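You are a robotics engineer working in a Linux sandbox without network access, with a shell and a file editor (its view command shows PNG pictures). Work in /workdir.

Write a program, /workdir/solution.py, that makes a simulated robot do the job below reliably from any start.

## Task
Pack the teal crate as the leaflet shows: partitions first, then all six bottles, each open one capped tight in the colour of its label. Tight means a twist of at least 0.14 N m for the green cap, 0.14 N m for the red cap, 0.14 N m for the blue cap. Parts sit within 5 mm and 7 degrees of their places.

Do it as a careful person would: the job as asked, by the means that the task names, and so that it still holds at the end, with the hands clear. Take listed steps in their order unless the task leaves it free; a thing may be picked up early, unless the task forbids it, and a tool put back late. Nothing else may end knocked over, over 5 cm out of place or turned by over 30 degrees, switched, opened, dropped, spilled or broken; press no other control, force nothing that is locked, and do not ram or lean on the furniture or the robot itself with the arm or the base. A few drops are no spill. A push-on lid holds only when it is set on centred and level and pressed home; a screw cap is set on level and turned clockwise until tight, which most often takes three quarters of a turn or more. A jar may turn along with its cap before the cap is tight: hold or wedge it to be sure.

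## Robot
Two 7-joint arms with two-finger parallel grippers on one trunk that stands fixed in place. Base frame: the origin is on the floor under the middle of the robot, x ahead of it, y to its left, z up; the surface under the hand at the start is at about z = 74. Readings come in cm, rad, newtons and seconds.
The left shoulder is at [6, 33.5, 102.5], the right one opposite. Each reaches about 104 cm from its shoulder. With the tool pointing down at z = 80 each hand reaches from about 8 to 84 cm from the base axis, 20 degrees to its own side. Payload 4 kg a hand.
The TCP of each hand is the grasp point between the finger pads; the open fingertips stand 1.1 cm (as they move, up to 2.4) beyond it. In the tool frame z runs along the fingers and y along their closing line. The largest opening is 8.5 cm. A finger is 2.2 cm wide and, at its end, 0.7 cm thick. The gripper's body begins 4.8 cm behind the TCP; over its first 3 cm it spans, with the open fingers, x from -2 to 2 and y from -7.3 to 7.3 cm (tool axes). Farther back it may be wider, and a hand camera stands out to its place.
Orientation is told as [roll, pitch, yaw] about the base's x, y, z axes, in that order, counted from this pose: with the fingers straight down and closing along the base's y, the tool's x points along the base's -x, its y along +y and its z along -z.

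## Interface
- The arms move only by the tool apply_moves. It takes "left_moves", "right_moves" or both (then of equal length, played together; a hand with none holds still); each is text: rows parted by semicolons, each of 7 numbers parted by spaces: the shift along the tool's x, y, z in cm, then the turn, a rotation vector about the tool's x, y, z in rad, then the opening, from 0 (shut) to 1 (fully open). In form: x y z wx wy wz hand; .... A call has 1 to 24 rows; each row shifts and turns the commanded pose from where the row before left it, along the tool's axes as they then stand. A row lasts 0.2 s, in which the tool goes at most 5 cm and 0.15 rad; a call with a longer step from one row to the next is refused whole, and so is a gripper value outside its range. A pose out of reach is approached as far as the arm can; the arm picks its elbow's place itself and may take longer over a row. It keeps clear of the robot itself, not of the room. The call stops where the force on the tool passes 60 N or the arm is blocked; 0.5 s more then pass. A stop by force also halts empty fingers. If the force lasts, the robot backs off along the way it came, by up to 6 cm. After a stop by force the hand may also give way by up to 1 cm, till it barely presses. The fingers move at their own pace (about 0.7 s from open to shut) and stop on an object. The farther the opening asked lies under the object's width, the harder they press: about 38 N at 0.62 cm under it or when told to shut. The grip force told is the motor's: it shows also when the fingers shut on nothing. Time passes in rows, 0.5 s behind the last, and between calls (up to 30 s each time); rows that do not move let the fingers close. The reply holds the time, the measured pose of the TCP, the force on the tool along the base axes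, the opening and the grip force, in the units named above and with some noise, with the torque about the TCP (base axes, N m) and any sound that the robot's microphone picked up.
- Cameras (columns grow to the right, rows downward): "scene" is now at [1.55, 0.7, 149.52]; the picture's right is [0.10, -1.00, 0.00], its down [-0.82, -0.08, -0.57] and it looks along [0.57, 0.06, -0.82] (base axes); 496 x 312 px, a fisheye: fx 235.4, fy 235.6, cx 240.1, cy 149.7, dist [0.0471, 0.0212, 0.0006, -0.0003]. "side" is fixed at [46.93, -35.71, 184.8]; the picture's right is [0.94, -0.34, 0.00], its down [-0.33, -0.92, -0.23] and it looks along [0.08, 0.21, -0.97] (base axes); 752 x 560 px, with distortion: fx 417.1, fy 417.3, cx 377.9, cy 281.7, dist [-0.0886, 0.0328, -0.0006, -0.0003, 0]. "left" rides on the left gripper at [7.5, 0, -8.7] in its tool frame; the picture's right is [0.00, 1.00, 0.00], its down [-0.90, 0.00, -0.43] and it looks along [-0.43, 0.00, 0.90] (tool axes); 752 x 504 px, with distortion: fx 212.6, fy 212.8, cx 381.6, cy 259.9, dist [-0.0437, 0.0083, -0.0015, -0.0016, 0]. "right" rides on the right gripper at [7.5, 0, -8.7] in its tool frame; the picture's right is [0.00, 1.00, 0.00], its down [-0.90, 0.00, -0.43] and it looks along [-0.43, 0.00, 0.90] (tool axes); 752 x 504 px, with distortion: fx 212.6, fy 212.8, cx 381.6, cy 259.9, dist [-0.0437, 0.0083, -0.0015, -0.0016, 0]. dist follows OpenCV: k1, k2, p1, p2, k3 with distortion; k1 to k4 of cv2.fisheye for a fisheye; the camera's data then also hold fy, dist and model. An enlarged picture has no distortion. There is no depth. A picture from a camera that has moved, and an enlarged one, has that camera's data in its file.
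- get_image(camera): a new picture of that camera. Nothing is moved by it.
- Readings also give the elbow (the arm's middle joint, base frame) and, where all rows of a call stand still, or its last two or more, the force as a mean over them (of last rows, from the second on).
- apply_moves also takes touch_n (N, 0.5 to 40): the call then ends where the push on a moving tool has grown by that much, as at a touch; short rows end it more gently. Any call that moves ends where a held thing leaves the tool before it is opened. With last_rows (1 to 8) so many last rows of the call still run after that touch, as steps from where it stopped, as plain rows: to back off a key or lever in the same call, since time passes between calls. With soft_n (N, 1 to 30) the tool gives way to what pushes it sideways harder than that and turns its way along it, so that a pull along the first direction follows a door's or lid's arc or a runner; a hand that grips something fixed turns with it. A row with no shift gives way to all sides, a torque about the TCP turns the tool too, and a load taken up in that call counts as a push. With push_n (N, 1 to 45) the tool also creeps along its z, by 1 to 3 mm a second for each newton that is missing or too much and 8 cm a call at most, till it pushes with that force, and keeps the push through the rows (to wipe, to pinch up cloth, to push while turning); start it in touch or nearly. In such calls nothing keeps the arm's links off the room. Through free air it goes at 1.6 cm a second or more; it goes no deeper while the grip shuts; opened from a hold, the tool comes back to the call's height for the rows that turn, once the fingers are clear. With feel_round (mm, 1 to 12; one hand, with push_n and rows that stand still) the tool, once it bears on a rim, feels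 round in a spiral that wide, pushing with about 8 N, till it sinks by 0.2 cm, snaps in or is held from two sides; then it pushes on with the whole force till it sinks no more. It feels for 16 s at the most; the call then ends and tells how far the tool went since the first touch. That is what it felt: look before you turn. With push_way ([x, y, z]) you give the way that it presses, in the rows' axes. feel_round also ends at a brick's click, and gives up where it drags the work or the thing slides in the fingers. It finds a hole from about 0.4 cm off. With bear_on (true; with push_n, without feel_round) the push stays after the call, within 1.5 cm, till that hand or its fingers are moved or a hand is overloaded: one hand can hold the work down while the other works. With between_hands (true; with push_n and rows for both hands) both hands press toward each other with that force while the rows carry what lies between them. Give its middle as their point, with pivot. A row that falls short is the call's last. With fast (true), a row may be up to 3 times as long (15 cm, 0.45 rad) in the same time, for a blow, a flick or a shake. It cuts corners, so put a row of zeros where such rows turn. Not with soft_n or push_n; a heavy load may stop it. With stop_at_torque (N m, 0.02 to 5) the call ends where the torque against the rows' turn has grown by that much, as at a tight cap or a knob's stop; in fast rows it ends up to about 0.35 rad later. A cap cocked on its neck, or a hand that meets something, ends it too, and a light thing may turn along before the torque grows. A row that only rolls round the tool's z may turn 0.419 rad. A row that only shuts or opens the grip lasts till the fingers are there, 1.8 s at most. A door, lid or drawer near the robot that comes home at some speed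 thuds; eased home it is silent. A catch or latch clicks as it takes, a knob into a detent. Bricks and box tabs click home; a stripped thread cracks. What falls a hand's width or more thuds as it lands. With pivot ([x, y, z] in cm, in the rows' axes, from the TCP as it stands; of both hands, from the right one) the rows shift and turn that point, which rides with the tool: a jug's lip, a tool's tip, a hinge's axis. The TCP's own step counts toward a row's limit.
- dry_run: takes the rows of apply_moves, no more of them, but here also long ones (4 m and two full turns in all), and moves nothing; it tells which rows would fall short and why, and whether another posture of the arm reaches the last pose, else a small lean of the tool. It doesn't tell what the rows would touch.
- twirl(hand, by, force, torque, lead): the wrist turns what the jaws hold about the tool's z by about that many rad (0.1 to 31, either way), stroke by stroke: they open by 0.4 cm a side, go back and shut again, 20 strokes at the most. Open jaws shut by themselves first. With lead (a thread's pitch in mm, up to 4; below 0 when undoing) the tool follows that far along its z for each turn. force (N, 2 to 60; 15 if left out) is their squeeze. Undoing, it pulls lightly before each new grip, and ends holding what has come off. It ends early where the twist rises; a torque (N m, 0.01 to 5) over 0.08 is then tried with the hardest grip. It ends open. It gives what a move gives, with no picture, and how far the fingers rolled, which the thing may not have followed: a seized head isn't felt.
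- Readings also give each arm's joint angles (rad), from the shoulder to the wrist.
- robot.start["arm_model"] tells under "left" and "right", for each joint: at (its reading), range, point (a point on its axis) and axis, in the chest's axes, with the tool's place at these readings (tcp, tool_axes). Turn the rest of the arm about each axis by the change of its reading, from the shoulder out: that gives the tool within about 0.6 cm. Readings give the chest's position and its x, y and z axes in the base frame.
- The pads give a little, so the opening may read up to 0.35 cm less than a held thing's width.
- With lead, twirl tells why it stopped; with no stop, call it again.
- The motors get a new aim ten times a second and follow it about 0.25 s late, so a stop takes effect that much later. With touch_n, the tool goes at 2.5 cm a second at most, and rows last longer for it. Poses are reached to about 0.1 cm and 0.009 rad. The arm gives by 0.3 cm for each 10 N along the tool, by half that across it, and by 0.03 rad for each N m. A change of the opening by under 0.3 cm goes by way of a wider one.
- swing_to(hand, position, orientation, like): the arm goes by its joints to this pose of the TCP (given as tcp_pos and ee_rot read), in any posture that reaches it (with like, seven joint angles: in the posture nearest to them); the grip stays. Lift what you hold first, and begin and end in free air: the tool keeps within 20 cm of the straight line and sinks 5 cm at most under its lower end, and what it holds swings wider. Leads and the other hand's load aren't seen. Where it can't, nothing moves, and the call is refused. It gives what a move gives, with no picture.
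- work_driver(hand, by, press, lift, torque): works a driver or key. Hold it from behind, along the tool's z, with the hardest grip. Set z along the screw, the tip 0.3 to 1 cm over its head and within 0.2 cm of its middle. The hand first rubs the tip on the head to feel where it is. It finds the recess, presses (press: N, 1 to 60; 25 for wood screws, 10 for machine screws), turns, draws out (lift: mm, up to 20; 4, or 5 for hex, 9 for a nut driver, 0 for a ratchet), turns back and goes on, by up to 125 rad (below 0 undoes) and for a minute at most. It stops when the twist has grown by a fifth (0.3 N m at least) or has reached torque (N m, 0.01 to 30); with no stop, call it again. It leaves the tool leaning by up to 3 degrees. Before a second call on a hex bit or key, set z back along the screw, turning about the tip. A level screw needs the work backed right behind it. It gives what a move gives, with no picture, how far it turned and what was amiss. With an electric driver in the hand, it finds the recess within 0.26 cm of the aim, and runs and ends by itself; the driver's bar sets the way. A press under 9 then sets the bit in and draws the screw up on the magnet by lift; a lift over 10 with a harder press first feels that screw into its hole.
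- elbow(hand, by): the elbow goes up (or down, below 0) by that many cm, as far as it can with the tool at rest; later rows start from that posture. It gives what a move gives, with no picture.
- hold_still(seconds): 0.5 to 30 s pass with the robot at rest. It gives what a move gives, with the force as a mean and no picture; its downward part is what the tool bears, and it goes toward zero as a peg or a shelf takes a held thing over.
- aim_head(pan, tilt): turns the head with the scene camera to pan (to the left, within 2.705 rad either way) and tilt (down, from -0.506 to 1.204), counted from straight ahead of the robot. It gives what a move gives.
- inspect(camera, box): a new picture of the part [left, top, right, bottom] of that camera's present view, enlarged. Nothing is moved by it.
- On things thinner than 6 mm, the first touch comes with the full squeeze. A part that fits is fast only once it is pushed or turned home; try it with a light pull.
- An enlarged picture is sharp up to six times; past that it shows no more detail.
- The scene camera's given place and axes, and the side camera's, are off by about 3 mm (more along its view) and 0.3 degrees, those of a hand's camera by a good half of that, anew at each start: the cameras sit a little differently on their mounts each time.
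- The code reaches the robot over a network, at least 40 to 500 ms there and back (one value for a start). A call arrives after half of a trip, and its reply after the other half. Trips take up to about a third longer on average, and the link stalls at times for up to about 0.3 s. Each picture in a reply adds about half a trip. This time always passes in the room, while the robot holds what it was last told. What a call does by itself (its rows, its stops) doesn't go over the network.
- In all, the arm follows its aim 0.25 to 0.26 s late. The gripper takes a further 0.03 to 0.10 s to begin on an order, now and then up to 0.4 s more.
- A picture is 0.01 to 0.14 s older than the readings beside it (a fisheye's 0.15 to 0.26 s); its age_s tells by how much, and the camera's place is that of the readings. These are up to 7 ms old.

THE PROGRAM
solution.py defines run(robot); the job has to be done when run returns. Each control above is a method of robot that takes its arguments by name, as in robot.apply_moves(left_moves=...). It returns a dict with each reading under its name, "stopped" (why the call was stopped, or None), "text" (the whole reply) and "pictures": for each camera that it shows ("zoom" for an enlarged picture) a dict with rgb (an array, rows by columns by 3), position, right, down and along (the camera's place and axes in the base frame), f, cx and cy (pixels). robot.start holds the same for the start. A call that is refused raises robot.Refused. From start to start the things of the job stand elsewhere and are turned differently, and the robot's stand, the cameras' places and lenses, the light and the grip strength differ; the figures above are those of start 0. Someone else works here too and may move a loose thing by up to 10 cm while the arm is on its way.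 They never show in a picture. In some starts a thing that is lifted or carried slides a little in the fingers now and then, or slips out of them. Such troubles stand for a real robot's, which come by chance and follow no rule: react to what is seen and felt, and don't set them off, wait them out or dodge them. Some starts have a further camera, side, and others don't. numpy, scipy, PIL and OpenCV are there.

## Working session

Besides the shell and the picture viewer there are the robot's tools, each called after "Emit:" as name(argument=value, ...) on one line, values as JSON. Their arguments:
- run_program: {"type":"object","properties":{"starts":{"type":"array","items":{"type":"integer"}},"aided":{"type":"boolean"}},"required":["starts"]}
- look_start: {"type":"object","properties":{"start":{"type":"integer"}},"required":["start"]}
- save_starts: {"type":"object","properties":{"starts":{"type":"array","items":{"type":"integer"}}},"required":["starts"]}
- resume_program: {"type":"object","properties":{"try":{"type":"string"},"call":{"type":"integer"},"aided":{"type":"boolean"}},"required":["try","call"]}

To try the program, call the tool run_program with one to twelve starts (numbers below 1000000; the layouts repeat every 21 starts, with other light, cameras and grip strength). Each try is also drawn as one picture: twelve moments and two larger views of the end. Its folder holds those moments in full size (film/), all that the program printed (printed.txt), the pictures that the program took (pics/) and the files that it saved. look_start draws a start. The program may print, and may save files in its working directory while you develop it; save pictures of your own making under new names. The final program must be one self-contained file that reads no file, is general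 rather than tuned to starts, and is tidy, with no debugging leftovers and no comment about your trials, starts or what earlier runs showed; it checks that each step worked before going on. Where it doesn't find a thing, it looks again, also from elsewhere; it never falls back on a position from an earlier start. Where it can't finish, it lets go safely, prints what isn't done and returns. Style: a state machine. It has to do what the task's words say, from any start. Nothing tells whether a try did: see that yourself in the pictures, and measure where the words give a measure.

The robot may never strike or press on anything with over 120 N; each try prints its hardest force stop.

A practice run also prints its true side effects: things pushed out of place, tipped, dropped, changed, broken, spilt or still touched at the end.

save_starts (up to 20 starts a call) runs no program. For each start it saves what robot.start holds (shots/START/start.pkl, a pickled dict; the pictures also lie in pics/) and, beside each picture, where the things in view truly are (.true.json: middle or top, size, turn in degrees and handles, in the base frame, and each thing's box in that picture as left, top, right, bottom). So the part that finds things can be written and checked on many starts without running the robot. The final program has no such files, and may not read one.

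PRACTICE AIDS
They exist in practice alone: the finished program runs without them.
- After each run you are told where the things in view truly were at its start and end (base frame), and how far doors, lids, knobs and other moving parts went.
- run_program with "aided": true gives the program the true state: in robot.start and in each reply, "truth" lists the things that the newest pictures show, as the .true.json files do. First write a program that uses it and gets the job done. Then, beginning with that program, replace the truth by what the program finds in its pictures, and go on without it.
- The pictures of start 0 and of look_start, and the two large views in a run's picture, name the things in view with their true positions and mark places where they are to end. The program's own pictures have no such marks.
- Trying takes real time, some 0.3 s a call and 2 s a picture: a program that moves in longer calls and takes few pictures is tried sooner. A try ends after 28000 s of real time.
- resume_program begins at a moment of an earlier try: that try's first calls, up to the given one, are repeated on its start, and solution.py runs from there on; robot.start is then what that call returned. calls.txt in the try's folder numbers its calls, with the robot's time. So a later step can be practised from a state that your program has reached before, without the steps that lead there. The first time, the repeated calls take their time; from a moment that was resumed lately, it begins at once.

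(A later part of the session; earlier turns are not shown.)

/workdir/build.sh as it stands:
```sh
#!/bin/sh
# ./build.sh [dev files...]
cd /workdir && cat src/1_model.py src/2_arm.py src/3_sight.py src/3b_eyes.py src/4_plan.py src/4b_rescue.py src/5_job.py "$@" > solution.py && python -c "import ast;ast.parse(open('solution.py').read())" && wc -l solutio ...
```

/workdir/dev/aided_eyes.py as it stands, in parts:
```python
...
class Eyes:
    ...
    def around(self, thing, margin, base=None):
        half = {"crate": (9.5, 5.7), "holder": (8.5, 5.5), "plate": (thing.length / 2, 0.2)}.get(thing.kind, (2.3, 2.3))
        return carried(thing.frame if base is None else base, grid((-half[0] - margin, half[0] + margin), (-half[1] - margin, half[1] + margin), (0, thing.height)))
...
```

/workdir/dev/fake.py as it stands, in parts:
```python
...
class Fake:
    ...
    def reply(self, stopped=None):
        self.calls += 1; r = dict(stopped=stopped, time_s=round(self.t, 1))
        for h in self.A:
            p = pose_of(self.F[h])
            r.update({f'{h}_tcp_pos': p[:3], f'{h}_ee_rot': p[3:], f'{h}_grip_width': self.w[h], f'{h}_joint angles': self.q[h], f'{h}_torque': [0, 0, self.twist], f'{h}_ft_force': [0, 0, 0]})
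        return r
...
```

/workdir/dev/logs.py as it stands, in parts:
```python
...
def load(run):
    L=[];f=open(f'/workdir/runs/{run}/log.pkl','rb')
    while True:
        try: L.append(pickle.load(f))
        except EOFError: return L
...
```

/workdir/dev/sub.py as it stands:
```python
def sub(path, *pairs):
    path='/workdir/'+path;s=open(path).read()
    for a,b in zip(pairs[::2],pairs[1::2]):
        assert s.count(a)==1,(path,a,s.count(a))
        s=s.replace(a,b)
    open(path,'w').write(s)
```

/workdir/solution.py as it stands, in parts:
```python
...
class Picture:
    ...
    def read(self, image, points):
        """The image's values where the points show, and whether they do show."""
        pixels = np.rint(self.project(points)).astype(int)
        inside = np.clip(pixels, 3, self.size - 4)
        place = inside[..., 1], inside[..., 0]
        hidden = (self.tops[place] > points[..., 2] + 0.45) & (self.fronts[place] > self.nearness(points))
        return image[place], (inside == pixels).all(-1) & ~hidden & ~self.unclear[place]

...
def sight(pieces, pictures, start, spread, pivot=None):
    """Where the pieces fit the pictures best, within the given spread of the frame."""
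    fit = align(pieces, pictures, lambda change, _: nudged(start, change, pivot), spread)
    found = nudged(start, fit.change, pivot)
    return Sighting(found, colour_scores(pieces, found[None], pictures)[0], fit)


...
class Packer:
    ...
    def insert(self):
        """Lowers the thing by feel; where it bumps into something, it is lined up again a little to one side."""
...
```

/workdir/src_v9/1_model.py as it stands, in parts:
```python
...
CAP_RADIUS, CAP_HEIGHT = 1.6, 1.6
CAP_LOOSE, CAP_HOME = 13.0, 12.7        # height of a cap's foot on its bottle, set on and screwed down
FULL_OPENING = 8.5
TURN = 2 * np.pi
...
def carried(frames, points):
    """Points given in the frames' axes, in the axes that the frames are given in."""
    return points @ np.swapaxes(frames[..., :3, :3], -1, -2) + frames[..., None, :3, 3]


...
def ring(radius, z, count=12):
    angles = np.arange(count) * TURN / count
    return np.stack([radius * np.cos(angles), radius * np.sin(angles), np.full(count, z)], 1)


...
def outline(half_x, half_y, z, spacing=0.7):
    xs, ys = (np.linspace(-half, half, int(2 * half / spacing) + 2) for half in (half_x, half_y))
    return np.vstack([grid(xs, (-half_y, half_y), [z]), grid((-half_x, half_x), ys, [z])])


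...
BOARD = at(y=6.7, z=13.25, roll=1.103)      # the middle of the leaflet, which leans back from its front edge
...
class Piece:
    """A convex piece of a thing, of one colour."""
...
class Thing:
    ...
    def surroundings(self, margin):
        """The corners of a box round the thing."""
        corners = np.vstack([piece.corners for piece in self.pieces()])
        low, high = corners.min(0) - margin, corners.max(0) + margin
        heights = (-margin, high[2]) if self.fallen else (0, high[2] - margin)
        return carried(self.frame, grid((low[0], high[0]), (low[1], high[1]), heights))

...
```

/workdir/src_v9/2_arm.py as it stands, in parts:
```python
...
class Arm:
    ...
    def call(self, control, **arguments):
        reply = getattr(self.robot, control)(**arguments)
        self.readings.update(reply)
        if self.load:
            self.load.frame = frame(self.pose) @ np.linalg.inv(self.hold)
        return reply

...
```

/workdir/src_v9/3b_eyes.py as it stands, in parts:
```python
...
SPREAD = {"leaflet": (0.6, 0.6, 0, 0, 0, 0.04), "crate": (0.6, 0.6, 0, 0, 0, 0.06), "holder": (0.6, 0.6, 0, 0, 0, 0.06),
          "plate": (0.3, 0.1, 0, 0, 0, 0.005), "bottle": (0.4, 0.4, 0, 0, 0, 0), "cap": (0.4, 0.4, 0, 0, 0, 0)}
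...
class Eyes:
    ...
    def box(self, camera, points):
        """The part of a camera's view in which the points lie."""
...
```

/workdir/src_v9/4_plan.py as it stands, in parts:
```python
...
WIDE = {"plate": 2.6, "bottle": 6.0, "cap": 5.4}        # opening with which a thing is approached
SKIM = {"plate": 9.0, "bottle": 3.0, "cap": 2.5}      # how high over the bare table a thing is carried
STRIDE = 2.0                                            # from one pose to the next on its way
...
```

```bash
cd /workdir; sed -n 301,600p src/5_job.py
```

```text
            self.eyes.locate_mouth(arm, thing.bottle)
            arm.go(lifted(hover, 2), hover, pace=2)
        low = arm.near_aim(pose_of(self.seat() @ np.linalg.inv(seat) @ goal @ arm.hold))
        self.route = np.array([self.route[0], lifted(low, entry_height(thing) + 0.6), low])
        return self.insert

    def insert(self):
        """Lowers the thing by feel; where it bumps into something, it is lined up again a little to one side."""
        arm, thing = self.arm, self.thing
        offset = at(yaw=self.route[2, 5])[:3, :2] @ FEELERS[self.bumps] * (0.25 if thing.kind == "bottle" else 0.17)
        _, entry, low = self.route + (*offset, 0, 0, 0)
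        arm.go(arm.eased(lifted(entry, max(arm.aim[2] - entry[2], 0)), reach=72.7), pace=1.0)
        if not arm.move(entry, pace=0.4, touch_n=4):
            arm.settle(entry)
            if thing.kind == "cap":
                arm.move(lifted(low, -0.2), pace=0.12, touch_n=2.5)
            elif not arm.move(lifted(entry, -1.8), pace=0.1, touch_n=2.5 + self.bumps / 2):
                arm.move(lifted(low, 0.6), lifted(low, -0.6), pace=(0.4, 0.12), touch_n=4 + self.bumps)
            if arm.holding and arm.pose[2] - low[2] < (0.75 if thing.kind == "cap" else 1.4):
                return self.screw if thing.kind == "cap" else self.release
        self.bumps += 1
        arm.go(lifted(arm.aim, entry[2] + 0.7 - arm.aim[2]), pace=0.8)
        if self.bumps == len(FEELERS):
            raise Trouble("it does not go into its place")
        return self.line_up

    def screw(self):
        """Turns the cap down its thread under a light push, stroke by stroke, until the bottle turns along."""
        arm, cap = self.arm, self.thing
        axis, start, turned, angle = cap.position, arm.pose, 0.0, 0.0
        first, last = (free_turn(arm, axis, way, skins(self.things, cap, cap.bottle)) for way in (1, -1))
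        arm.load, cap.base, cap.bottle.capped = None, self.crate, True
        while True:
            stroke = min(angle - last, 2.1 * TURN - turned)
            arc = about_axis(arm.aim, axis, steps(0, -stroke))
            stopped = arm.move(*arc, spin=0.14, push_n=8, push_way=arm.downwards)
            if stopped or abs(arm.width - cap.width) > 0.35:
                raise Trouble(f"it does not turn down: {stopped}")
            turned += stroke
            if turned > 2.05 * TURN:
                return self.release
            arm.grip(cap.width + SLACK)
            arm.aim = arm.pose
            sunk = min(start[2] - arm.aim[2], 0.3)
            arm.go(*about_axis(lifted(start, -sunk), axis, steps(angle - stroke, first)), spin=0.14)
            arm.grip(0)
            angle = first

    def release(self):
        """Lets go, goes up and looks whether the thing is in its place."""
        arm, thing = self.arm, self.thing
        self.withdraw(arm)
        self.eyes.locate(arm, self.crate)
        thing.frame = at(*thing.position[:2], self.seat()[2, 3]) if thing.round else self.seat()
        thing.base = self.crate
        if not self.eyes.locate(arm, thing):
            raise Trouble("it does not show in its place")
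        return self.choose_part

    # States that tighten a cap

    def hold_bottle(self):
        """One hand takes the bottle by its shoulder, so that it cannot turn along with its cap."""
        cap = self.thing
        plan = self.plan = plan_tightening(self.arms, cap, cap.bottle.position, -self.crate.frame[:3, 1],
                                           skins(self.things, cap, cap.bottle))
        if plan is None:
            raise Trouble("the hands cannot both reach it")
        arm, before = plan.holder, cap.bottle.frame
        self.arm = arm
        self.park(plan.turner)
        self.travel(arm, plan.holder_route[0], plan.holder_joints)
        if self.eyes.refresh(arm):
            return self.hold_bottle
        self.locate(cap)
        plan.holder_route = shifted(plan.holder_route, before, cap.bottle.frame)
        plan.turner_route = shifted(plan.turner_route, before, cap.bottle.frame)
        arm.go(plan.holder_route[1], pace=1.5, spin=0.08, opening=SHOULDER_WIDTH + 1.0)
        arm.settle(plan.holder_route[1])
        if arm.move(plan.holder_route[2], pace=0.3, touch_n=4):
            raise Trouble("the holding hand met something")
        arm.settle(plan.holder_route[2])
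        arm.grip(0)
        if abs(arm.width - SHOULDER_WIDTH) > 0.5:
            raise Trouble(f"the holding hand shut to {arm.width} cm")
        return self.take_cap

    def take_cap(self):
        """The other hand comes down round the cap."""
        cap, plan = self.thing, self.plan
        arm, before = plan.turner, cap.bottle.frame
        self.arm = arm
        self.travel(arm, plan.turner_route[0], plan.turner_joints)
        self.locate(cap)
        self.route = shifted(plan.turner_route, before, cap.bottle.frame)
        arm.go(self.route[1], opening=cap.width + 1.0)
        arm.settle(self.route[1])
        if arm.move(self.route[2], pace=0.3, touch_n=4):
            raise Trouble("the turning hand met something")
        return self.tighten

    def tighten(self):
        """Turns the cap in small steps, with a grip light enough to slip before the thread strips."""
        arm, cap, low, twists = self.arm, self.thing, self.route[2], [0.0]
        for stroke in range(8):
            arm.settle(low)
            arm.wait()
            rest = arm.reading("torque")[2]
            arm.grip(cap.width - 0.5 - 0.1 * stroke)
            for pose in about_axis(low, cap.bottle.position, -np.arange(0.1, self.plan.stroke, 0.1)):
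                arm.go(pose)
                arm.wait()
                twists.append(arm.reading("torque")[2] - rest)
                if np.mean(sorted(twists)[-2:]) > SNUG:
                    cap.tight = True
                    return self.let_go
            arm.grip(cap.width + SLACK)
            arm.go(*about_axis(low, cap.bottle.position, steps(arm.aim[5] - low[5], 0)), spin=0.14)
        raise Trouble("it does not get tight")

    def let_go(self):
        """Takes the turning hand away, then the holding one."""
        plan = self.plan
        self.withdraw(plan.turner)
        self.eyes.locate(plan.turner, self.crate)
        self.locate(self.thing)
        self.park(plan.turner)
        plan.holder.grip(SHOULDER_WIDTH + 1.0)
        plan.holder.go(plan.holder_route[1], plan.holder_route[0], pace=(0.8, 1.5), spin=0.08)
        return self.choose_part

    # States that get a fallen part upright

    def find_fallen(self):
        """Searches the table for the thing lying any way round, and makes sure of it from close by.

        If it does not show from afar, the hands also look closely where it was lost, and into holder and crate.
        """
        thing = self.thing
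        nooks = [other.position[:2] for other in (self.holder, self.crate) if other.frame is not None]
        nooks = [np.append(nook, TABLE + 3) for nook in (*thing.traces[-1:], *nooks)]
        everywhere = grid(*(np.arange(*span, 1.3) for span in (*WORKSPACE, (TABLE + 0.4, CLEAR))))
        around = grid(*[np.linspace(-1, 1, 17)] * 3) * (4 if thing.kind == "cap" else 9)
        for pictures in self.views():
            if thing.kind == "bottle" and self.eyes.find(thing, pictures, places(thing)):
                return self.choose_part
            glimpses = [thing.middle[:3, 3]] if self.eyes.find_tumbled(thing, pictures, everywhere) else []
            for spot in glimpses + nooks:
                if self.eyes.find_tumbled(thing, self.close_ups(spot + around), spot + around):
                    return self.choose_part
                thing.frame, nooks = None, []
        raise Trouble("it is nowhere to be seen")

    def shove(self):
        """Pushes or drags a partition or cap that the fingers cannot get round into the open."""
        thing, self.misses = self.thing, 0
        loose = thing.kind != "bottle" and not thing.base and not thing.is_over(self.crate)
        plan = loose and plan_shove(self.arms, thing, self.things)
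        if not plan:
            raise Trouble("no hand can take it")
        arm = self.arm = plan.arm
        self.park(self.other(arm))
        self.travel(arm, plan.route[0], plan.joints)
        _, near, low, end = arm.near_aim(plan.route)
        arm.go(near, opening=0)
        arm.move(lifted(low, -0.8 * plan.on_top), pace=0.25, touch_n=3)
        feel = {"push_n": 4, "push_way": arm.downwards} if plan.on_top else {"touch_n": 6}
        arm.move(arm.aim + end - low, pace=0.4, **feel)
        self.withdraw(arm)
        thing.lose()
        thing.failures += 1
        return self.choose_part

    def lift_fallen(self):
        """Lifts the thing high enough to be turned over."""
        arm, low = self.arm, self.plan.route[2]
        arm.go(lifted(low, 2), arm.aloft(low, 10), pace=(0.6, 1.5))
        arm.move(arm.overhead(arm.aim))
        if not arm.holding:
            raise Trouble("it slipped out of the fingers")
        return self.hand_over if self.rescue.giving else self.land

    def hand_over(self):
        """One hand holds the thing out in mid-air, and the other takes it by a better hold."""
        thing, giving, taking = self.thing, self.rescue.giving, self.rescue.taking
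        arm = taking.arm
        arm.grip(taking.opening)
        giving.arm.swing(giving.route[0], giving.joints)
        arm.swing(taking.route[0], taking.joints)
        try:
            giving.arm.go(giving.arm.near_aim(giving.route[1]), pace=1.5)
            self.locate(thing, arm)
            near, there = arm.near_aim(pose_of(thing.frame @ taking.hold @ at(z=np.array([5, 0]))))
            arm.go(near, pace=1.0)
            if arm.move(there, pace=0.35, touch_n=4):
                raise Trouble("the second hand met something")
            arm.settle(there)
            arm.take(thing, self.rescue.landing)
        except Trouble:
            self.back_off(taking)
            raise
        self.arm = arm
        self.back_off(giving)
        return self.land

    def land(self):
        """Turns the thing upright. A partition is then carried on; anything else is stood on the table first."""
        arm, thing = self.arm, self.thing
        arm.grasp, self.first_sight = self.rescue.landing, arm.hold
        if thing.kind == "plate":
            arm.swing(arm.overhead(arm.grasp.route[0]), arm.grasp.joints)
            return self.carry
        self.put_down(arm)
        self.withdraw(arm)
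        thing.lose()
        thing.failures += 1
        return self.find_fallen

    # States that check and mend

    def inspect_work(self):
        """Looks from above whether every bottle and cap is in its place."""
        self.thing = self.crate
        self.look_down_on(self.crate)
        self.locate(self.crate)
        for self.thing in self.parts:
            if self.thing.round:
                self.locate(self.thing)
        return None

    def free_hands(self):
        for arm in sorted(self.arms, key=lambda arm: abs(arm.pose[4])):
            if arm.holding:
                self.put_down(arm)
            self.withdraw(arm)

    def recover(self):
        """Frees both hands after a step has failed, and looks where the things are now."""
        thing = self.thing
        self.free_hands()
        if thing is self.crate and not any(part.packed for part in self.parts):
            return self.survey
        in_crate = thing is not self.crate and thing.frame is not None and thing.is_over(self.crate)
        for other in self.search([self.crate]):
            if other.round:
                other.lose()
        if in_crate:
            return self.look_in_crate
        if thing is not self.crate:
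            thing.lose()
        return self.choose_part

    def look_in_crate(self):
        """Looks whether the present thing is in its place after all."""
        thing = self.thing
        arm = self.look_down_on(self.crate, 0.8 + 0.7 * (thing.failures % 3))
        self.locate(self.crate)
        thing.frame, thing.base = self.seat(), self.crate
        if not self.eyes.locate(arm, thing):
            thing.lose()
        if thing.bottle:
            thing.bottle.capped = thing.packed
        return self.choose_part

    def finish(self):
        """Leaves the hands empty and clear of the things, and tells what is not done."""
        try:
            self.free_hands()
            for arm in self.arms:
                self.park(arm)
        except Exception as trouble:
            print(f"The hands could not be parked: {trouble}")
        undone = [f"the {part.name} is not {'tight' if part.packed else 'in its place'}"
                  for part in self.parts if not part.packed or part.kind == "cap" and not part.tight]
        print("Not done: " + "; ".join(undone) if undone else "The crate is packed and the caps are tight.")


def run(robot):
    Packer(robot).run()
```

```bash
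cd /workdir; ./build.sh; awk 'length>120{print FILENAME":"FNR": "length": "$0}' src/*.py; python - <<'E'
import ast,re,collections
s=open('solution.py').read()
t=ast.parse(s)
names=collections.Counter()
for n in ast.walk(t):
    if isinstance(n,ast.Name) and isinstance(n.ctx,ast.Load): names[n.id]+=1
    if isinstance(n,ast.Attribute) and isinstance(n.ctx,ast.Load): names[n.attr]+=1
for n in ast.walk(t):
    if isinstance(n,(ast.FunctionDef,ast.ClassDef)) and not names[n.name]: print('unused def',n.name)
    if isinstance(n,ast.Name) and isinstance(n.ctx,ast.Store) and not names[n.id] and n.id!='_': print('unused name',n.id,n.lineno)
    if isinstance(n,ast.Attribute) and isinstance(n.ctx,ast.Store) and not names[n.attr]: print('unused attr',n.attr,n.lineno)
    if isinstance(n,(ast.Import,ast.ImportFrom)):
        for a in n.names:
            if not names[a.asname or a.name]: print('unused import',a.name)
# unused locals / args
for f in ast.walk(t):
    if isinstance(f,ast.FunctionDef):
        loads={n.id for n in ast.walk(f) if isinstance(n,ast.Name) and isinstance(n.ctx,ast.Load)}
        stores={n.id for n in ast.walk(f) if isinstance(n,ast.Name) and isinstance(n.ctx,ast.Store)}|{a.arg for a in f.args.args}
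        for x in stores-loads-{'_','self'}: print('unused local',f.name,x)
E
grep -n -B3 '^# ----' solution.py | head -60; grep -n "open(\|print(\|time\.\|truth" solution.py
```

```text
2273 solution.py
src/1_model.py:185: 123:     spots = [ring(np.interp(z, heights, radii) - 0.04, z, 11) for z in heights[0] + np.ptp(heights) * np.array([0.2, 0.7])]
src/1_model.py:272: 124:             return [Piece("paper", carried(BOARD, outline(21.0, 14.85, 0, 100)), carried(BOARD, outline(20.4, 14.3, 0, 3)))]
src/3b_eyes.py:76: 122:         data = (arm or self.arms["left"]).call("inspect", camera=camera, box=self.box(camera, points))["pictures"]["zoom"]
src/3b_eyes.py:183: 122:         """Looks closely at a thing where it is thought to be, if need be with the head too. Tells whether it is there."""
src/3b_eyes.py:185: 121:         view = np.vstack([thing.base.surroundings(2), thing.surroundings(0.8)]) if in_holder else thing.surroundings(2.5)
src/3b_eyes.py:192: 121:             spread, pivot = (np.repeat((0.3, 0.03), 3), thing.middle) if fallen else (np.array(SPREAD[thing.kind]), None)
src/4_plan.py:180: 121:     near = np.hypot(np.maximum(abs(around[..., 0]) - load.length / 2, 0), around[..., 1]) < (1.6 if load.length else 3.3)
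src/4b_rescue.py:18: 125:     """All sorts of holds on a thing: for each sort the width, the hand's frames in the thing's, and how insecure each is."""
unused def __init__
unused def __init__
unused def __init__
unused def __init__
unused name CAP_LOOSE 26
38-)
39-
40-
41:# ---------------------------------------------------------------------------------------------- geometry
--
159-    return gaps
160-
161-
162:# ------------------------------------------------------------------------------------------------ things
--
370-    """A step did not work out."""
371-
372-
373:# -------------------------------------------------------------------------------------------------- arms
--
618-            self.aim = self.unwound(self.pose, self.joints)
619-            raise Trouble(f"the {self.name} arm did not end its swing")
620-
621:# ------------------------------------------------------------------------------------------------- sight
--
1169-                     hand @ at(z=-1.4))
1170-        return np.linalg.inv(seen.frame) @ hand
1171-
1172:# ---------------------------------------------------------------------------------------------- planning
--
1479-    return cheapest(plans)
1480-
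1481-
1482:# -------------------------------------------------------------------------- planning for what has fallen
--
1693-                               postures[best, 0], on_top[best // len(hands)]))
1694-    return cheapest(plans)
1695-
1696:# --------------------------------------------------------------------------------------------------- job
1732:                print(f"Trouble with the {self.thing.name}: {trouble}")
2266:            print(f"The hands could not be parked: {trouble}")
2269:        print("Not done: " + "; ".join(undone) if undone else "The crate is packed and the caps are tight.")
```

```bash
cd /workdir; cat dev/sub.py; cat > tmp/tidy.py <<'E'
import sys; sys.path.insert(0,'dev')
from sub import sub
sub('src/1_model.py',
'''CAP_LOOSE, CAP_HOME = 13.0, 12.7        # height of a cap's foot on its bottle, set on and screwed down
''','''CAP_HOME = 12.7                 # height of a cap's foot on its bottle when it is screwed down
''',
'''    spots = [ring(np.interp(z, heights, radii) - 0.04, z, 11) for z in heights[0] + np.ptp(heights) * np.array([0.2, 0.7])]
''','''    levels = heights[0] + np.ptp(heights) * np.array([0.2, 0.7])
    spots = [ring(np.interp(z, heights, radii) - 0.04, z, 11) for z in levels]
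''',
'''            return [Piece("paper", carried(BOARD, outline(21.0, 14.85, 0, 100)), carried(BOARD, outline(20.4, 14.3, 0, 3)))]
''','''            return [Piece("paper", carried(BOARD, outline(21.0, 14.85, 0, 100)),
                          carried(BOARD, outline(20.4, 14.3, 0, 3)))]
''')
sub('src/3b_eyes.py',
'''        data = (arm or self.arms["left"]).call("inspect", camera=camera, box=self.box(camera, points))["pictures"]["zoom"]
''','''        reply = (arm or self.arms["left"]).call("inspect", camera=camera, box=self.box(camera, points))
        data = reply["pictures"]["zoom"]
''',
'''"""Looks closely at a thing where it is thought to be, if need be with the head too. Tells whether it is there."""''',
'''"""Looks closely at where a thing should be, if need be with the head too. Tells whether it is there."""''',
'''        view = np.vstack([thing.base.surroundings(2), thing.surroundings(0.8)]) if in_holder else thing.surroundings(2.5)
''','''        view = thing.surroundings(2.5)
        if in_holder:
            view = np.vstack([thing.base.surroundings(2), thing.surroundings(0.8)])
''',
'''            spread, pivot = (np.repeat((0.3, 0.03), 3), thing.middle) if fallen else (np.array(SPREAD[thing.kind]), None)
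            seen = [sight(pieces, pictures, thing.frame, share * spread, pivot)
''','''            spread = np.repeat((0.3, 0.03), 3) if fallen else np.array(SPREAD[thing.kind])
            seen = [sight(pieces, pictures, thing.frame, share * spread, thing.middle if fallen else None)
''')
sub('src/4_plan.py',
'''    near = np.hypot(np.maximum(abs(around[..., 0]) - load.length / 2, 0), around[..., 1]) < (1.6 if load.length else 3.3)
    heights = np.maximum((near * (around[..., 2] + (2.2 if load.length else 1.5))).max(1), SKIM[load.kind])
''','''    sideways, upwards = (3.3, 1.5) if load.round else (1.6, 2.2)
    near = np.hypot(np.maximum(abs(around[..., 0]) - load.length / 2, 0), around[..., 1]) < sideways
    heights = np.maximum((near * (around[..., 2] + upwards)).max(1), SKIM[load.kind])
''',
'''SKIM = {"plate": 9.0, "bottle": 3.0, "cap": 2.5}      # how''','''SKIM = {"plate": 9.0, "bottle": 3.0, "cap": 2.5}        # how''')
sub('src/4b_rescue.py',
'''"""All sorts of holds on a thing: for each sort the width, the hand's frames in the thing's, and how insecure each is."""''',
'''"""All sorts of holds on a thing: for each sort its width, the hand's frames in the thing's, and their risks."""''')
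for p in ('src/2_arm.py','src/3b_eyes.py','src/4b_rescue.py'):
    s=open(p).read().rstrip('\n')+'\n\n'; open(p,'w').write(s)
E
python tmp/tidy.py; grep -n CAP_LOOSE dev/*.py | head; ./build.sh; awk 'length>120{print FILENAME":"FNR": "length": "$0}' src/*.py;  grep -n -B3 '^# ----' solution.py | cut -c1-60
```

```text
def sub(path, *pairs):
    path='/workdir/'+path;s=open(path).read()
    for a,b in zip(pairs[::2],pairs[1::2]):
        assert s.count(a)==1,(path,a,s.count(a))
        s=s.replace(a,b)
    open(path,'w').write(s)
2282 solution.py
38-)
39-
40-
41:# -------------------------------------------------------
--
159-    return gaps
160-
161-
162:# ------------------------------------------------------
--
372-    """A step did not work out."""
373-
374-
375:# ------------------------------------------------------
--
621-            raise Trouble(f"the {self.name} arm did not 
622-
623-
624:# ------------------------------------------------------
--
1176-        return np.linalg.inv(seen.frame) @ hand
1177-
1178-
1179:# -----------------------------------------------------
--
1487-    return cheapest(plans)
1488-
1489-
1490:# -----------------------------------------------------
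--
1702-    return cheapest(plans)
1703-
1704-
1705:# -----------------------------------------------------
```

Emit:
run_program(starts=[252,253,254,255,256,257,258,259,260,261,262])

```text
start 252: the program ran to its end; ended at 1282 s after 766 calls; force stops 0; side effects: none; picture: runs/032_start252/film.png
truly, at the start (base frame, cm): refill crate middle [55.8, -3.1, 77.4], turned 141.0 degrees; long partition middle [75.5, 20.3, 77.6], turned -70.0 degrees; short partition middle [67.7, 19.6, 77.6], turned -70.0 degrees; short partition middle [72.6, 17.1, 77.6], turned -70.0 degrees; ketchup bottle middle [60.2, 41.1, 81.2], turned 128.0 degrees; fish sauce bottle middle [54.9, -24.5, 81.2], turned 137.0 degrees; chilli sauce bottle middle [51.1, 17.9, 81.2], turned -31.0 degrees; vinegar bottle middle [84.9, -32.2, 81.0], turned -37.0 degrees; soy sauce bottle middle [73.0, 2.9, 81.0], turned -70.0 degrees; cooking oil bottle middle [68.8, -50.3, 81.0], turned 22.0 degrees; green cap middle [62.3, -44.9, 74.8], turned -9.0 degrees; red cap middle [49.7, -37.0, 74.8], turned 55.0 degrees; blue cap middle [71.3, -4.7, 74.8], turned -30.0 degrees; partition holder middle [72.0, 19.0, 75.0], turned -70.0 degrees
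truly, at the end (base frame, cm): refill crate middle [55.9, -3.3, 77.4], turned 140.0 degrees; long partition middle [56.0, -3.2, 77.5], turned -40.0 degrees; short partition middle [58.0, -5.0, 77.5], turned -130.0 degrees; short partition middle [53.9, -1.6, 77.5], turned -130.0 degrees; ketchup bottle middle [53.5, 2.2, 81.7], turned 128.0 degrees; fish sauce bottle middle [57.7, -1.3, 81.7], turned 137.0 degrees; chilli sauce bottle middle [61.8, -4.7, 81.7], turned -31.0 degrees; vinegar bottle middle [50.3, -2.1, 81.5], turned 131.0 degrees; soy sauce bottle middle [54.0, -5.5, 81.5], turned 62.0 degrees; cooking oil bottle middle [58.7, -8.7, 81.5], turned 150.0 degrees; green cap middle [50.3, -2.1, 88.0], turned -43.0 degrees; red cap middle [54.0, -5.5, 88.0], turned 7.0 degrees; blue cap middle [58.7, -8.7, 88.0], turned 83.0 degrees
The crate is packed and the caps are tight.

start 253: the program ran to its end; ended at 1262 s after 764 calls; force stops 0; side effects: none; picture: runs/032_start253/film.png
truly, at the start (base frame, cm): refill crate middle [55.7, 3.5, 77.4], turned -172.0 degrees; long partition middle [69.0, 28.9, 77.6], turned -78.0 degrees; short partition middle [61.2, 29.3, 77.6], turned -78.0 degrees; short partition middle [65.7, 26.2, 77.6], turned -78.0 degrees; ketchup bottle middle [47.7, 44.5, 81.2], turned -157.0 degrees; fish sauce bottle middle [47.9, 30.7, 81.2], turned 75.0 degrees; chilli sauce bottle middle [60.3, 48.7, 81.2], turned 154.0 degrees; vinegar bottle middle [56.8, -8.7, 81.0], turned -159.0 degrees; soy sauce bottle middle [54.6, -25.4, 81.0], turned 105.0 degrees; cooking oil bottle middle [49.3, -15.2, 81.0], turned 79.0 degrees; green cap middle [66.7, -8.0, 74.8], turned -23.0 degrees;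 red cap middle [74.4, -12.3, 74.8], turned -42.0 degrees; blue cap middle [73.0, -29.2, 74.8], turned 132.0 degrees; partition holder middle [65.3, 28.1, 75.0], turned -78.0 degrees
truly, at the end (base frame, cm): refill crate middle [55.7, 3.5, 77.4], turned -173.0 degrees; long partition middle [55.7, 3.5, 77.5], turned 7.0 degrees; short partition middle [58.3, 3.9, 77.5], turned -83.0 degrees; short partition middle [53.1, 3.2, 77.5], turned -83.0 degrees; ketchup bottle middle [61.1, 1.4, 81.7], turned -157.0 degrees; fish sauce bottle middle [56.0, 0.9, 81.7], turned 75.0 degrees; chilli sauce bottle middle [50.7, 0.2, 81.7], turned 154.0 degrees; vinegar bottle middle [60.8, 6.6, 81.5], turned -32.0 degrees; soy sauce bottle middle [55.2, 6.4, 81.5], turned -130.0 degrees; cooking oil bottle middle [50.3, 5.8, 81.5], turned -158.0 degrees; green cap middle [60.8, 6.6, 88.0], turned -76.0 degrees; red cap middle [55.2, 6.4, 88.0], turned -63.0 degrees; blue cap middle [50.3, 5.8, 88.0], turned 121.0 degrees
The crate is packed and the caps are tight.

start 254: the program ran to its end; ended at 1439 s after 808 calls; force stops 0; side effects: none; picture: runs/032_start254/film.png
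truly, at the start (base frame, cm): refill crate middle [67.9, -2.0, 77.4], turned 170.0 degrees; long partition middle [72.6, 16.9, 77.6], turned -104.0 degrees; short partition middle [65.7, 20.7, 77.6], turned -104.0 degrees; short partition middle [68.4, 15.9, 77.6], turned -104.0 degrees; ketchup bottle middle [76.0, 37.9, 81.2], turned 27.0 degrees; fish sauce bottle middle [52.5, 20.3, 81.2], turned 46.0 degrees; chilli sauce bottle middle [54.3, 34.3, 81.2], turned -7.0 degrees; vinegar bottle middle [57.2, -53.6, 81.0], turned -36.0 degrees; soy sauce bottle middle [75.9, -22.5, 81.0], turned -3.0 degrees; cooking oil bottle middle [66.2, -41.0, 81.0], turned -145.0 degrees; green cap middle [46.3, -32.0, 74.8], turned -6.0 degrees; red cap middle [57.6, -39.6, 74.8], turned 29.0 degrees; blue cap middle [79.5, -38.3, 74.8], turned 67.0 degrees; partition holder middle [68.9, 17.8, 75.0], turned -104.0 degrees
truly, at the end (base frame, cm): refill crate middle [67.7, -2.0, 77.4], turned 170.0 degrees; long partition middle [67.7, -1.9, 77.5], turned 170.0 degrees; short partition middle [65.1, -1.5, 77.5], turned -100.0 degrees; short partition middle [70.4, -2.3, 77.5], turned -100.0 degrees; ketchup bottle middle [62.8, 1.7, 81.7], turned 22.0 degrees; fish sauce bottle middle [68.5, 0.8, 81.7], turned 44.0 degrees; chilli sauce bottle middle [73.3, -0.2, 81.7], turned -22.0 degrees; vinegar bottle middle [62.2, -3.5, 81.5], turned 105.0 degrees; soy sauce bottle middle [67.0, -4.7, 81.5], turned 125.0 degrees; cooking oil bottle middle [72.3, -5.7, 81.5], turned -24.0 degrees; green cap middle [62.2, -3.5, 88.0], turned -55.0 degrees; red cap middle [67.0, -4.7, 88.0], turned -27.0 degrees; blue cap middle [72.3, -5.7, 88.0], turned 38.0 degrees
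Trouble with the green cap: it slipped out of the fingers
The crate is packed and the caps are tight.

start 255: the program ran to its end; ended at 1357 s after 745 calls; force stops 0; side effects: none; picture: runs/032_start255/film.png
truly, at the start (base frame, cm): refill crate middle [67.5, -11.5, 77.4], turned -168.0 degrees; long partition middle [73.4, 14.9, 77.6], turned -89.0 degrees; short partition middle [65.8, 16.7, 77.6], turned -89.0 degrees; short partition middle [69.7, 12.8, 77.6], turned -89.0 degrees; ketchup bottle middle [58.8, 10.6, 81.2], turned -128.0 degrees; fish sauce bottle middle [49.6, -3.8, 81.2], turned -66.0 degrees; chilli sauce bottle middle [52.2, 28.9, 81.2], turned 166.0 degrees; vinegar bottle middle [68.2, -24.5, 81.0], turned 8.0 degrees; soy sauce bottle middle [51.0, -14.4, 81.0], turned -23.0 degrees; cooking oil bottle middle [59.1, -32.2, 81.0], turned 57.0 degrees; green cap middle [54.1, -54.6, 74.8], turned -40.0 degrees; red cap middle [73.9, -31.8, 74.8], turned 58.0 degrees; blue cap middle [76.2, -56.9, 74.8], turned 51.0 degrees; partition holder middle [69.6, 14.8, 75.0], turned -89.0 degrees
truly, at the end (base frame, cm): refill crate middle [67.6, -11.6, 77.4], turned -169.0 degrees; long partition middle [67.6, -11.6, 77.5], turned 11.0 degrees; short partition middle [70.3, -11.1, 77.5], turned -79.0 degrees; short partition middle [65.0, -12.2, 77.5], turned -79.0 degrees; ketchup bottle middle [73.2, -13.1, 81.7], turned -128.0 degrees; fish sauce bottle middle [68.2, -14.3, 81.7], turned -66.0 degrees; chilli sauce bottle middle [62.7, -15.2, 81.7], turned 150.0 degrees; vinegar bottle middle [72.4, -8.1, 81.5], turned 132.0 degrees; soy sauce bottle middle [67.4, -9.2, 81.5], turned 103.0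 degrees; cooking oil bottle middle [62.0, -10.2, 81.5], turned -175.0 degrees; green cap middle [72.4, -8.1, 88.0], turned -82.0 degrees; red cap middle [67.4, -9.2, 88.0], turned 3.0 degrees; blue cap middle [62.0, -10.2, 88.0], turned 15.0 degrees
Trouble with the blue cap: it slipped out of the fingers
The crate is packed and the caps are tight.

start 256: the program ran to its end; ended at 1301 s after 816 calls; force stops 0; side effects: none; picture: runs/032_start256/film.png
truly, at the start (base frame, cm): refill crate middle [59.8, -2.6, 77.4], turned 92.0 degrees; long partition middle [75.5, 30.7, 77.6], turned -80.0 degrees; short partition middle [67.7, 31.4, 77.6], turned -80.0 degrees; short partition middle [72.1, 28.1, 77.6], turned -80.0 degrees; ketchup bottle middle [60.3, 31.6, 81.2], turned -96.0 degrees; fish sauce bottle middle [47.5, 7.9, 81.2], turned 87.0 degrees; chilli sauce bottle middle [51.9, 39.5, 81.2], turned 103.0 degrees; vinegar bottle middle [52.9, -45.7, 81.0], turned -81.0 degrees; soy sauce bottle middle [52.8, -37.9, 81.0], turned -100.0 degrees; cooking oil bottle middle [62.9, -34.3, 81.0], turned -129.0 degrees; green cap middle [71.9, -45.8, 74.8], turned -8.0 degrees; red cap middle [63.4, -42.6, 74.8], turned 84.0 degrees; blue cap middle [51.6, -31.3, 74.8], turned 1.0 degrees
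truly, at the end (base frame, cm): refill crate middle [59.9, -2.6, 77.4], turned 91.0 degrees; long partition middle [59.9, -2.6, 77.5], turned -89.0 degrees; short partition middle [59.8, 0.2, 77.5], turned 1.0 degrees; short partition middle [60.0, -5.3, 77.5], turned 2.0 degrees; ketchup bottle middle [62.6, 2.7, 81.7], turned -96.0 degrees; fish sauce bottle middle [62.6, -2.6, 81.7], turned 87.0 degrees; chilli sauce bottle middle [62.7, -7.8, 81.7], turned 102.0 degrees; vinegar bottle middle [57.3, 2.8, 81.5], turned 53.0 degrees; soy sauce bottle middle [57.2, -2.7, 81.5], turned 21.0 degrees; cooking oil bottle middle [57.2, -8.3, 81.5], turned -6.0 degrees; green cap middle [57.3, 2.8, 88.0], turned 5.0 degrees; red cap middle [57.2, -2.7, 88.0], turned 25.0 degrees; blue cap middle [57.2, -8.3, 88.0], turned -55.0 degrees
The crate is packed and the caps are tight.

start 257: the program ran to its end; ended at 1311 s after 780 calls; force stops 0; side effects: none; picture: runs/032_start257/film.png
truly, at the start (base frame, cm): refill crate middle [60.6, 1.9, 77.4], turned 33.0 degrees; long partition middle [67.5, 25.1, 77.6], turned -67.0 degrees; short partition middle [59.7, 24.0, 77.6], turned -67.0 degrees; short partition middle [64.8, 21.8, 77.6], turned -67.0 degrees; ketchup bottle middle [50.1, 32.6, 81.2], turned -50.0 degrees; fish sauce bottle middle [42.9, 8.7, 81.2], turned 73.0 degrees; chilli sauce bottle middle [46.8, 45.2, 81.2], turned -27.0 degrees; vinegar bottle middle [56.4, -18.3, 81.0], turned -176.0 degrees; soy sauce bottle middle [64.0, -32.9, 81.0], turned 68.0 degrees; cooking oil bottle middle [73.4, -14.5, 81.0], turned -71.0 degrees; green cap middle [44.5, -12.4, 74.8], turned -147.0 degrees; red cap middle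 [68.7, -23.5, 74.8], turned -57.0 degrees; blue cap middle [45.5, 1.0, 74.8], turned 23.0 degrees; partition holder middle [64.0, 23.6, 75.0], turned -67.0 degrees
truly, at the end (base frame, cm): refill crate middle [60.5, 1.8, 77.4], turned 32.0 degrees; long partition middle [60.5, 1.8, 77.5], turned -148.0 degrees; short partition middle [58.2, 0.3, 77.5], turned -58.0 degrees; short partition middle [62.9, 3.2, 77.5], turned -58.0 degrees; ketchup bottle middle [66.7, 2.3, 81.7], turned -50.0 degrees; fish sauce bottle middle [62.0, -0.4, 81.7], turned 72.0 degrees; chilli sauce bottle middle [57.5, -3.3, 81.7], turned -27.0 degrees; vinegar bottle middle [63.7, 7.2, 81.5], turned -51.0 degrees; soy sauce bottle middle [59.4, 4.2, 81.5], turned -151.0 degrees; cooking oil bottle middle [54.3, 1.4, 81.5], turned 52.0 degrees; green cap middle [63.7, 7.2, 88.0], turned 172.0 degrees; red cap middle [59.4, 4.2, 88.0], turned -81.0 degrees; blue cap middle [54.3, 1.4, 88.0], turned -33.0 degrees
The crate is packed and the caps are tight.

start 258: the program ran to its end; ended at 1329 s after 731 calls; force stops 0; side effects: none; picture: runs/032_start258/film.png
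truly, at the start (base frame, cm): refill crate middle [57.3, -8.5, 77.4], turned 18.0 degrees; long partition middle [72.9, 20.7, 77.6], turned -91.0 degrees; short partition middle [65.3, 22.9, 77.6], turned -91.0 degrees; short partition middle [69.1, 18.8, 77.6], turned -91.0 degrees; ketchup bottle middle [58.0, 15.5, 81.2], turned -94.0 degrees; fish sauce bottle middle [53.8, 6.0, 81.2], turned -81.0 degrees; chilli sauce bottle middle [60.6, 34.2, 81.2], turned -25.0 degrees; vinegar bottle middle [69.4, -49.7, 81.0], turned -75.0 degrees; soy sauce bottle middle [64.9, -23.4, 81.0], turned -10.0 degrees; cooking oil bottle middle [77.8, -27.6, 81.0], turned -179.0 degrees; green cap middle [52.3, -40.9, 74.8], turned -42.0 degrees; red cap middle [67.1, -38.9, 74.8], turned 170.0 degrees; blue cap middle [57.2, -22.4, 74.8], turned 150.0 degrees; partition holder middle [69.1, 20.8, 75.0], turned -91.0 degrees
truly, at the end (base frame, cm): refill crate middle [57.2, -8.5, 77.4], turned 18.0 degrees; long partition middle [57.3, -8.6, 77.5], turned -162.0 degrees; short partition middle [59.9, -7.7, 77.5], turned -72.0 degrees; short partition middle [54.6, -9.4, 77.5], turned -72.0 degrees; ketchup bottle middle [63.0, -9.6, 81.7], turned -95.0 degrees; fish sauce bottle middle [58.0, -11.0, 81.7], turned -81.0 degrees; chilli sauce bottle middle [53.0, -12.7, 81.7], turned -25.0 degrees; vinegar bottle middle [61.7, -4.6, 81.5], turned 49.0 degrees; soy sauce bottle middle [56.6, -6.0, 81.5], turned 123.0 degrees; cooking oil bottle middle [51.3, -7.4, 81.5], turned -53.0 degrees; green cap middle [61.7, -4.6, 88.0], turned -98.0 degrees; red cap middle [56.6, -6.0, 88.0], turned 139.0 degrees; blue cap middle [51.3, -7.4, 88.0], turned 112.0 degrees
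The crate is packed and the caps are tight.

start 259: the program ran to its end; ended at 1241 s after 769 calls; force stops 0; side effects: none; picture: runs/032_start259/film.png
truly, at the start (base frame, cm): refill crate middle [55.3, 3.1, 77.4], turned -167.0 degrees; long partition middle [80.6, 29.7, 77.6], turned -87.0 degrees; short partition middle [72.9, 31.3, 77.6], turned -87.0 degrees; short partition middle [76.9, 27.5, 77.6], turned -87.0 degrees; ketchup bottle middle [60.0, 24.9, 81.2], turned -141.0 degrees; fish sauce bottle middle [64.9, -15.2, 81.2], turned -52.0 degrees; chilli sauce bottle middle [50.6, 34.8, 81.2], turned 65.0 degrees; vinegar bottle middle [64.3, -27.6, 81.0], turned 176.0 degrees; soy sauce bottle middle [78.2, -27.7, 81.0], turned 134.0 degrees; cooking oil bottle middle [75.0, -17.7, 81.0], turned 78.0 degrees; green cap middle [54.0, -15.7, 74.8], turned 15.0 degrees; red cap middle [47.7, -28.3, 74.8], turned 92.0 degrees; blue cap middle [72.9, -43.7, 74.8], turned 169.0 degrees; partition holder middle [76.8, 29.5, 75.0], turned -87.0 degrees
truly, at the end (base frame, cm): refill crate middle [55.4, 3.0, 77.4], turned -167.0 degrees; long partition middle [55.4, 3.0, 77.5], turned -167.0 degrees; short partition middle [58.1, 3.6, 77.5], turned -77.0 degrees; short partition middle [52.7, 2.3, 77.5], turned -77.0 degrees; ketchup bottle middle [61.2, 1.6, 81.7], turned -141.0 degrees; fish sauce bottle middle [56.0, 0.6, 81.7], turned -51.0 degrees; chilli sauce bottle middle [50.9, -0.9, 81.7], turned 65.0 degrees; vinegar bottle middle [60.1, 6.6, 81.5], turned -59.0 degrees; soy sauce bottle middle [54.7, 5.5, 81.5], turned -92.0 degrees; cooking oil bottle middle [49.5, 4.7, 81.5], turned -160.0 degrees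; green cap middle [60.1, 6.6, 88.0], turned -40.0 degrees; red cap middle [54.7, 5.5, 88.0], turned 46.0 degrees; blue cap middle [49.5, 4.7, 88.0], turned -174.0 degrees
The crate is packed and the caps are tight.

start 260: the program ran to its end; ended at 1529 s after 732 calls; force stops 0; side effects: none; picture: runs/032_start260/film.png
truly, at the start (base frame, cm): refill crate middle [69.2, 3.3, 77.4], turned 92.0 degrees; long partition middle [78.2, 30.6, 77.6], turned -121.0 degrees; short partition middle [72.7, 36.3, 77.6], turned -121.0 degrees; short partition middle [73.9, 30.9, 77.6], turned -121.0 degrees; ketchup bottle middle [62.9, 17.9, 81.2], turned -173.0 degrees; fish sauce bottle middle [49.5, 12.0, 81.2], turned 34.0 degrees; chilli sauce bottle middle [52.0, 34.8, 81.2], turned 21.0 degrees; vinegar bottle middle [62.7, -39.1, 81.0], turned -1.0 degrees; soy sauce bottle middle [57.5, -19.5, 81.0], turned 76.0 degrees; cooking oil bottle middle [74.6, -20.5, 81.0], turned 8.0 degrees; green cap middle [64.3, -25.5, 74.8], turned 132.0 degrees; red cap middle [55.7, -28.2, 74.8], turned 84.0 degrees; blue cap middle [51.8, 3.6, 74.8], turned 105.0 degrees
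truly, at the end (base frame, cm): refill crate middle [69.4, 3.5, 77.4], turned 91.0 degrees; long partition middle [69.4, 3.5, 77.5], turned -89.0 degrees; short partition middle [69.5, 0.9, 77.5], turned -179.0 degrees; short partition middle [69.4, 6.2, 77.5], turned -179.0 degrees; ketchup bottle middle [72.2, 9.0, 81.7], turned -174.0 degrees; fish sauce bottle middle [72.2, 3.3, 81.7], turned 34.0 degrees; chilli sauce bottle middle [72.1, -1.9, 81.7], turned 21.0 degrees; vinegar bottle middle [66.5, 9.0, 81.5], turned 123.0 degrees; soy sauce bottle middle [66.5, 3.3, 81.5], turned -157.0 degrees; cooking oil bottle middle [66.8, -2.0, 81.5], turned 132.0 degrees; green cap middle [66.5, 9.0, 88.0], turned 76.0 degrees; red cap middle [66.5, 3.3, 88.0], turned 136.0 degrees; blue cap middle [66.8, -2.0, 88.0], turned 48.0 degrees
The crate is packed and the caps are tight.

start 261: the program ran to its end; ended at 1746 s after 879 calls; force stops 0; side effects: none; picture: runs/032_start261/film.png
truly, at the start (base frame, cm): refill crate middle [56.1, -22.0, 77.4], turned -83.0 degrees; long partition middle [69.1, 19.1, 77.6], turned -110.0 degrees; short partition middle [62.6, 23.5, 77.6], turned -110.0 degrees; short partition middle [64.8, 18.5, 77.6], turned -110.0 degrees; ketchup bottle middle [43.8, 6.4, 81.2], turned -41.0 degrees; fish sauce bottle middle [43.5, 18.7, 81.2], turned -90.0 degrees; chilli sauce bottle middle [53.0, 15.4, 81.2], turned 103.0 degrees; vinegar bottle middle [73.4, -45.5, 81.0], turned -5.0 degrees; soy sauce bottle middle [68.7, -24.0, 81.0], turned -30.0 degrees; cooking oil bottle middle [74.0, -16.5, 81.0], turned -103.0 degrees; green cap middle [67.4, -39.8, 74.8], turned 82.0 degrees; red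 cap middle [58.5, -48.3, 74.8], turned -166.0 degrees; blue cap middle [45.6, -4.3, 74.8], turned -8.0 degrees; partition holder middle [65.5, 20.4, 75.0], turned -110.0 degrees
truly, at the end (base frame, cm): refill crate middle [56.1, -21.9, 77.4], turned -84.0 degrees; long partition middle [56.2, -21.9, 77.5], turned -84.0 degrees; short partition middle [55.9, -19.3, 77.5], turned -174.0 degrees; short partition middle [56.5, -24.6, 77.5], turned -173.0 degrees; ketchup bottle middle [58.4, -16.2, 81.7], turned -41.0 degrees; fish sauce bottle middle [58.9, -21.6, 81.7], turned -90.0 degrees; chilli sauce bottle middle [59.6, -27.0, 81.7], turned 104.0 degrees; vinegar bottle middle [53.2, -17.1, 81.5], turned 134.0 degrees; soy sauce bottle middle [53.4, -22.4, 81.5], turned 99.0 degrees; cooking oil bottle middle [54.4, -27.7, 81.5], turned 24.0 degrees; green cap middle [53.2, -17.1, 88.0], turned 31.0 degrees; red cap middle [53.4, -22.4, 88.0], turned 143.0 degrees; blue cap middle [54.4, -27.7, 88.0], turned -61.0 degrees
Trouble with the second short partition: it slipped out of the fingers
Trouble with the chilli sauce bottle: the right hand did not get through: stopped in row 10 (right hand): the held thing left the tool; the commanded pose is now the measured one
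Trouble with the vinegar bottle: the right hand did not get through: stopped in row 10 (right hand): the held thing left the tool; the commanded pose is now the measured one
The crate is packed and the caps are tight.

start 262: the program ran to its end; ended at 1323 s after 781 calls; force stops 0; side effects: none; picture: runs/032_start262/film.png
truly, at the start (base frame, cm): refill crate middle [62.9, 4.1, 77.4], turned 99.0 degrees; long partition middle [72.7, 34.5, 77.6], turned -102.0 degrees; short partition middle [65.7, 38.0, 77.6], turned -102.0 degrees; short partition middle [68.6, 33.3, 77.6], turned -102.0 degrees; ketchup bottle middle [54.3, 48.6, 81.2], turned 123.0 degrees; fish sauce bottle middle [47.3, 24.9, 81.2], turned -160.0 degrees; chilli sauce bottle middle [48.9, 36.6, 81.2], turned -176.0 degrees; vinegar bottle middle [45.7, -15.2, 81.0], turned 117.0 degrees; soy sauce bottle middle [48.6, -1.3, 81.0], turned 47.0 degrees; cooking oil bottle middle [70.3, -16.8, 81.0], turned -129.0 degrees; green cap middle [57.0, -34.7, 74.8], turned -103.0 degrees; red cap middle [55.9, -14.7, 74.8], turned 86.0 degrees; blue cap middle [66.9, -9.9, 74.8], turned -76.0 degrees; partition holder middle [69.0, 35.3, 75.0], turned -102.0 degrees
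truly, at the end (base frame, cm): refill crate middle [63.5, 4.1, 77.4], turned 98.0 degrees; long partition middle [63.6, 4.1, 77.5], turned -81.0 degrees; short partition middle [64.0, 1.4, 77.5], turned -171.0 degrees; short partition middle [63.2, 6.8, 77.5], turned -172.0 degrees; ketchup bottle middle [65.3, 9.9, 81.7], turned 117.0 degrees; fish sauce bottle middle [66.1, 4.5, 81.7], turned -160.0 degrees; chilli sauce bottle middle [66.8, -0.6, 81.7], turned -176.0 degrees; vinegar bottle middle [60.1, 9.1, 81.5], turned -119.0 degrees; soy sauce bottle middle [60.7, 3.4, 81.5], turned 173.0 degrees; cooking oil bottle middle [61.9, -1.9, 81.5], turned -1.0 degrees; green cap middle [60.1, 9.1, 88.0], turned -114.0 degrees; red cap middle [60.7, 3.4, 88.0], turned 30.0 degrees; blue cap middle [61.9, -1.9, 88.0], turned 92.0 degrees
Trouble with the ketchup bottle: it slipped out of the fingers
The crate is packed and the caps are tight.
```

```bash
cd /workdir; ls runs/032_start252 runs/032_start252/film; ls dev; head -c 1500 runs/032_start252/printed.txt; ls runs/032_start252/film/*.json 2>/dev/null | head
```

```text
runs/032_start252:
calls.txt
film
film.png
pics
printed.txt
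solution.py

runs/032_start252/film:
00_0s.png
01_59s.png
02_95s.png
03_165s.png
04_229s.png
05_320s.png
06_404s.png
07_570s.png
08_784s.png
09_1023s.png
10_1134s.png
11_1282s.png
aided_eyes.py
b_close.py
b_close2.py
b_crate.py
b_fallen.py
b_rescue.py
b_shove.py
b_survey.py
base0.py
callpics.py
collect.py
colstat.py
d1.py
dims.py
dims2.py
drop.py
drop_data.py
drop_modes.py
drop_plates.py
drop_real.py
fake.py
inh.py
kin_test.py
logs.py
mk_close.py
mk_fallen.py
mk_survey.py
mont.py
moves.py
rect.py
resc.sh
s1.py
s2.py
s3.py
sheet.py
show.sh
sub.py
t2.py
t3.py
t4.py
t5.py
t6.py
t7.py
t8.py
t_kin.py
t_plan.py
tags.py
twists.py
two.sh
v1.py
v10.py
v2.py
v3.py
v4.py
v5.py
v6.py
v7.py
v8.py
v9.py
vis.py
w.py
watch.py
x_squeeze.py
x_swing.py
The crate is packed and the caps are tight.
```

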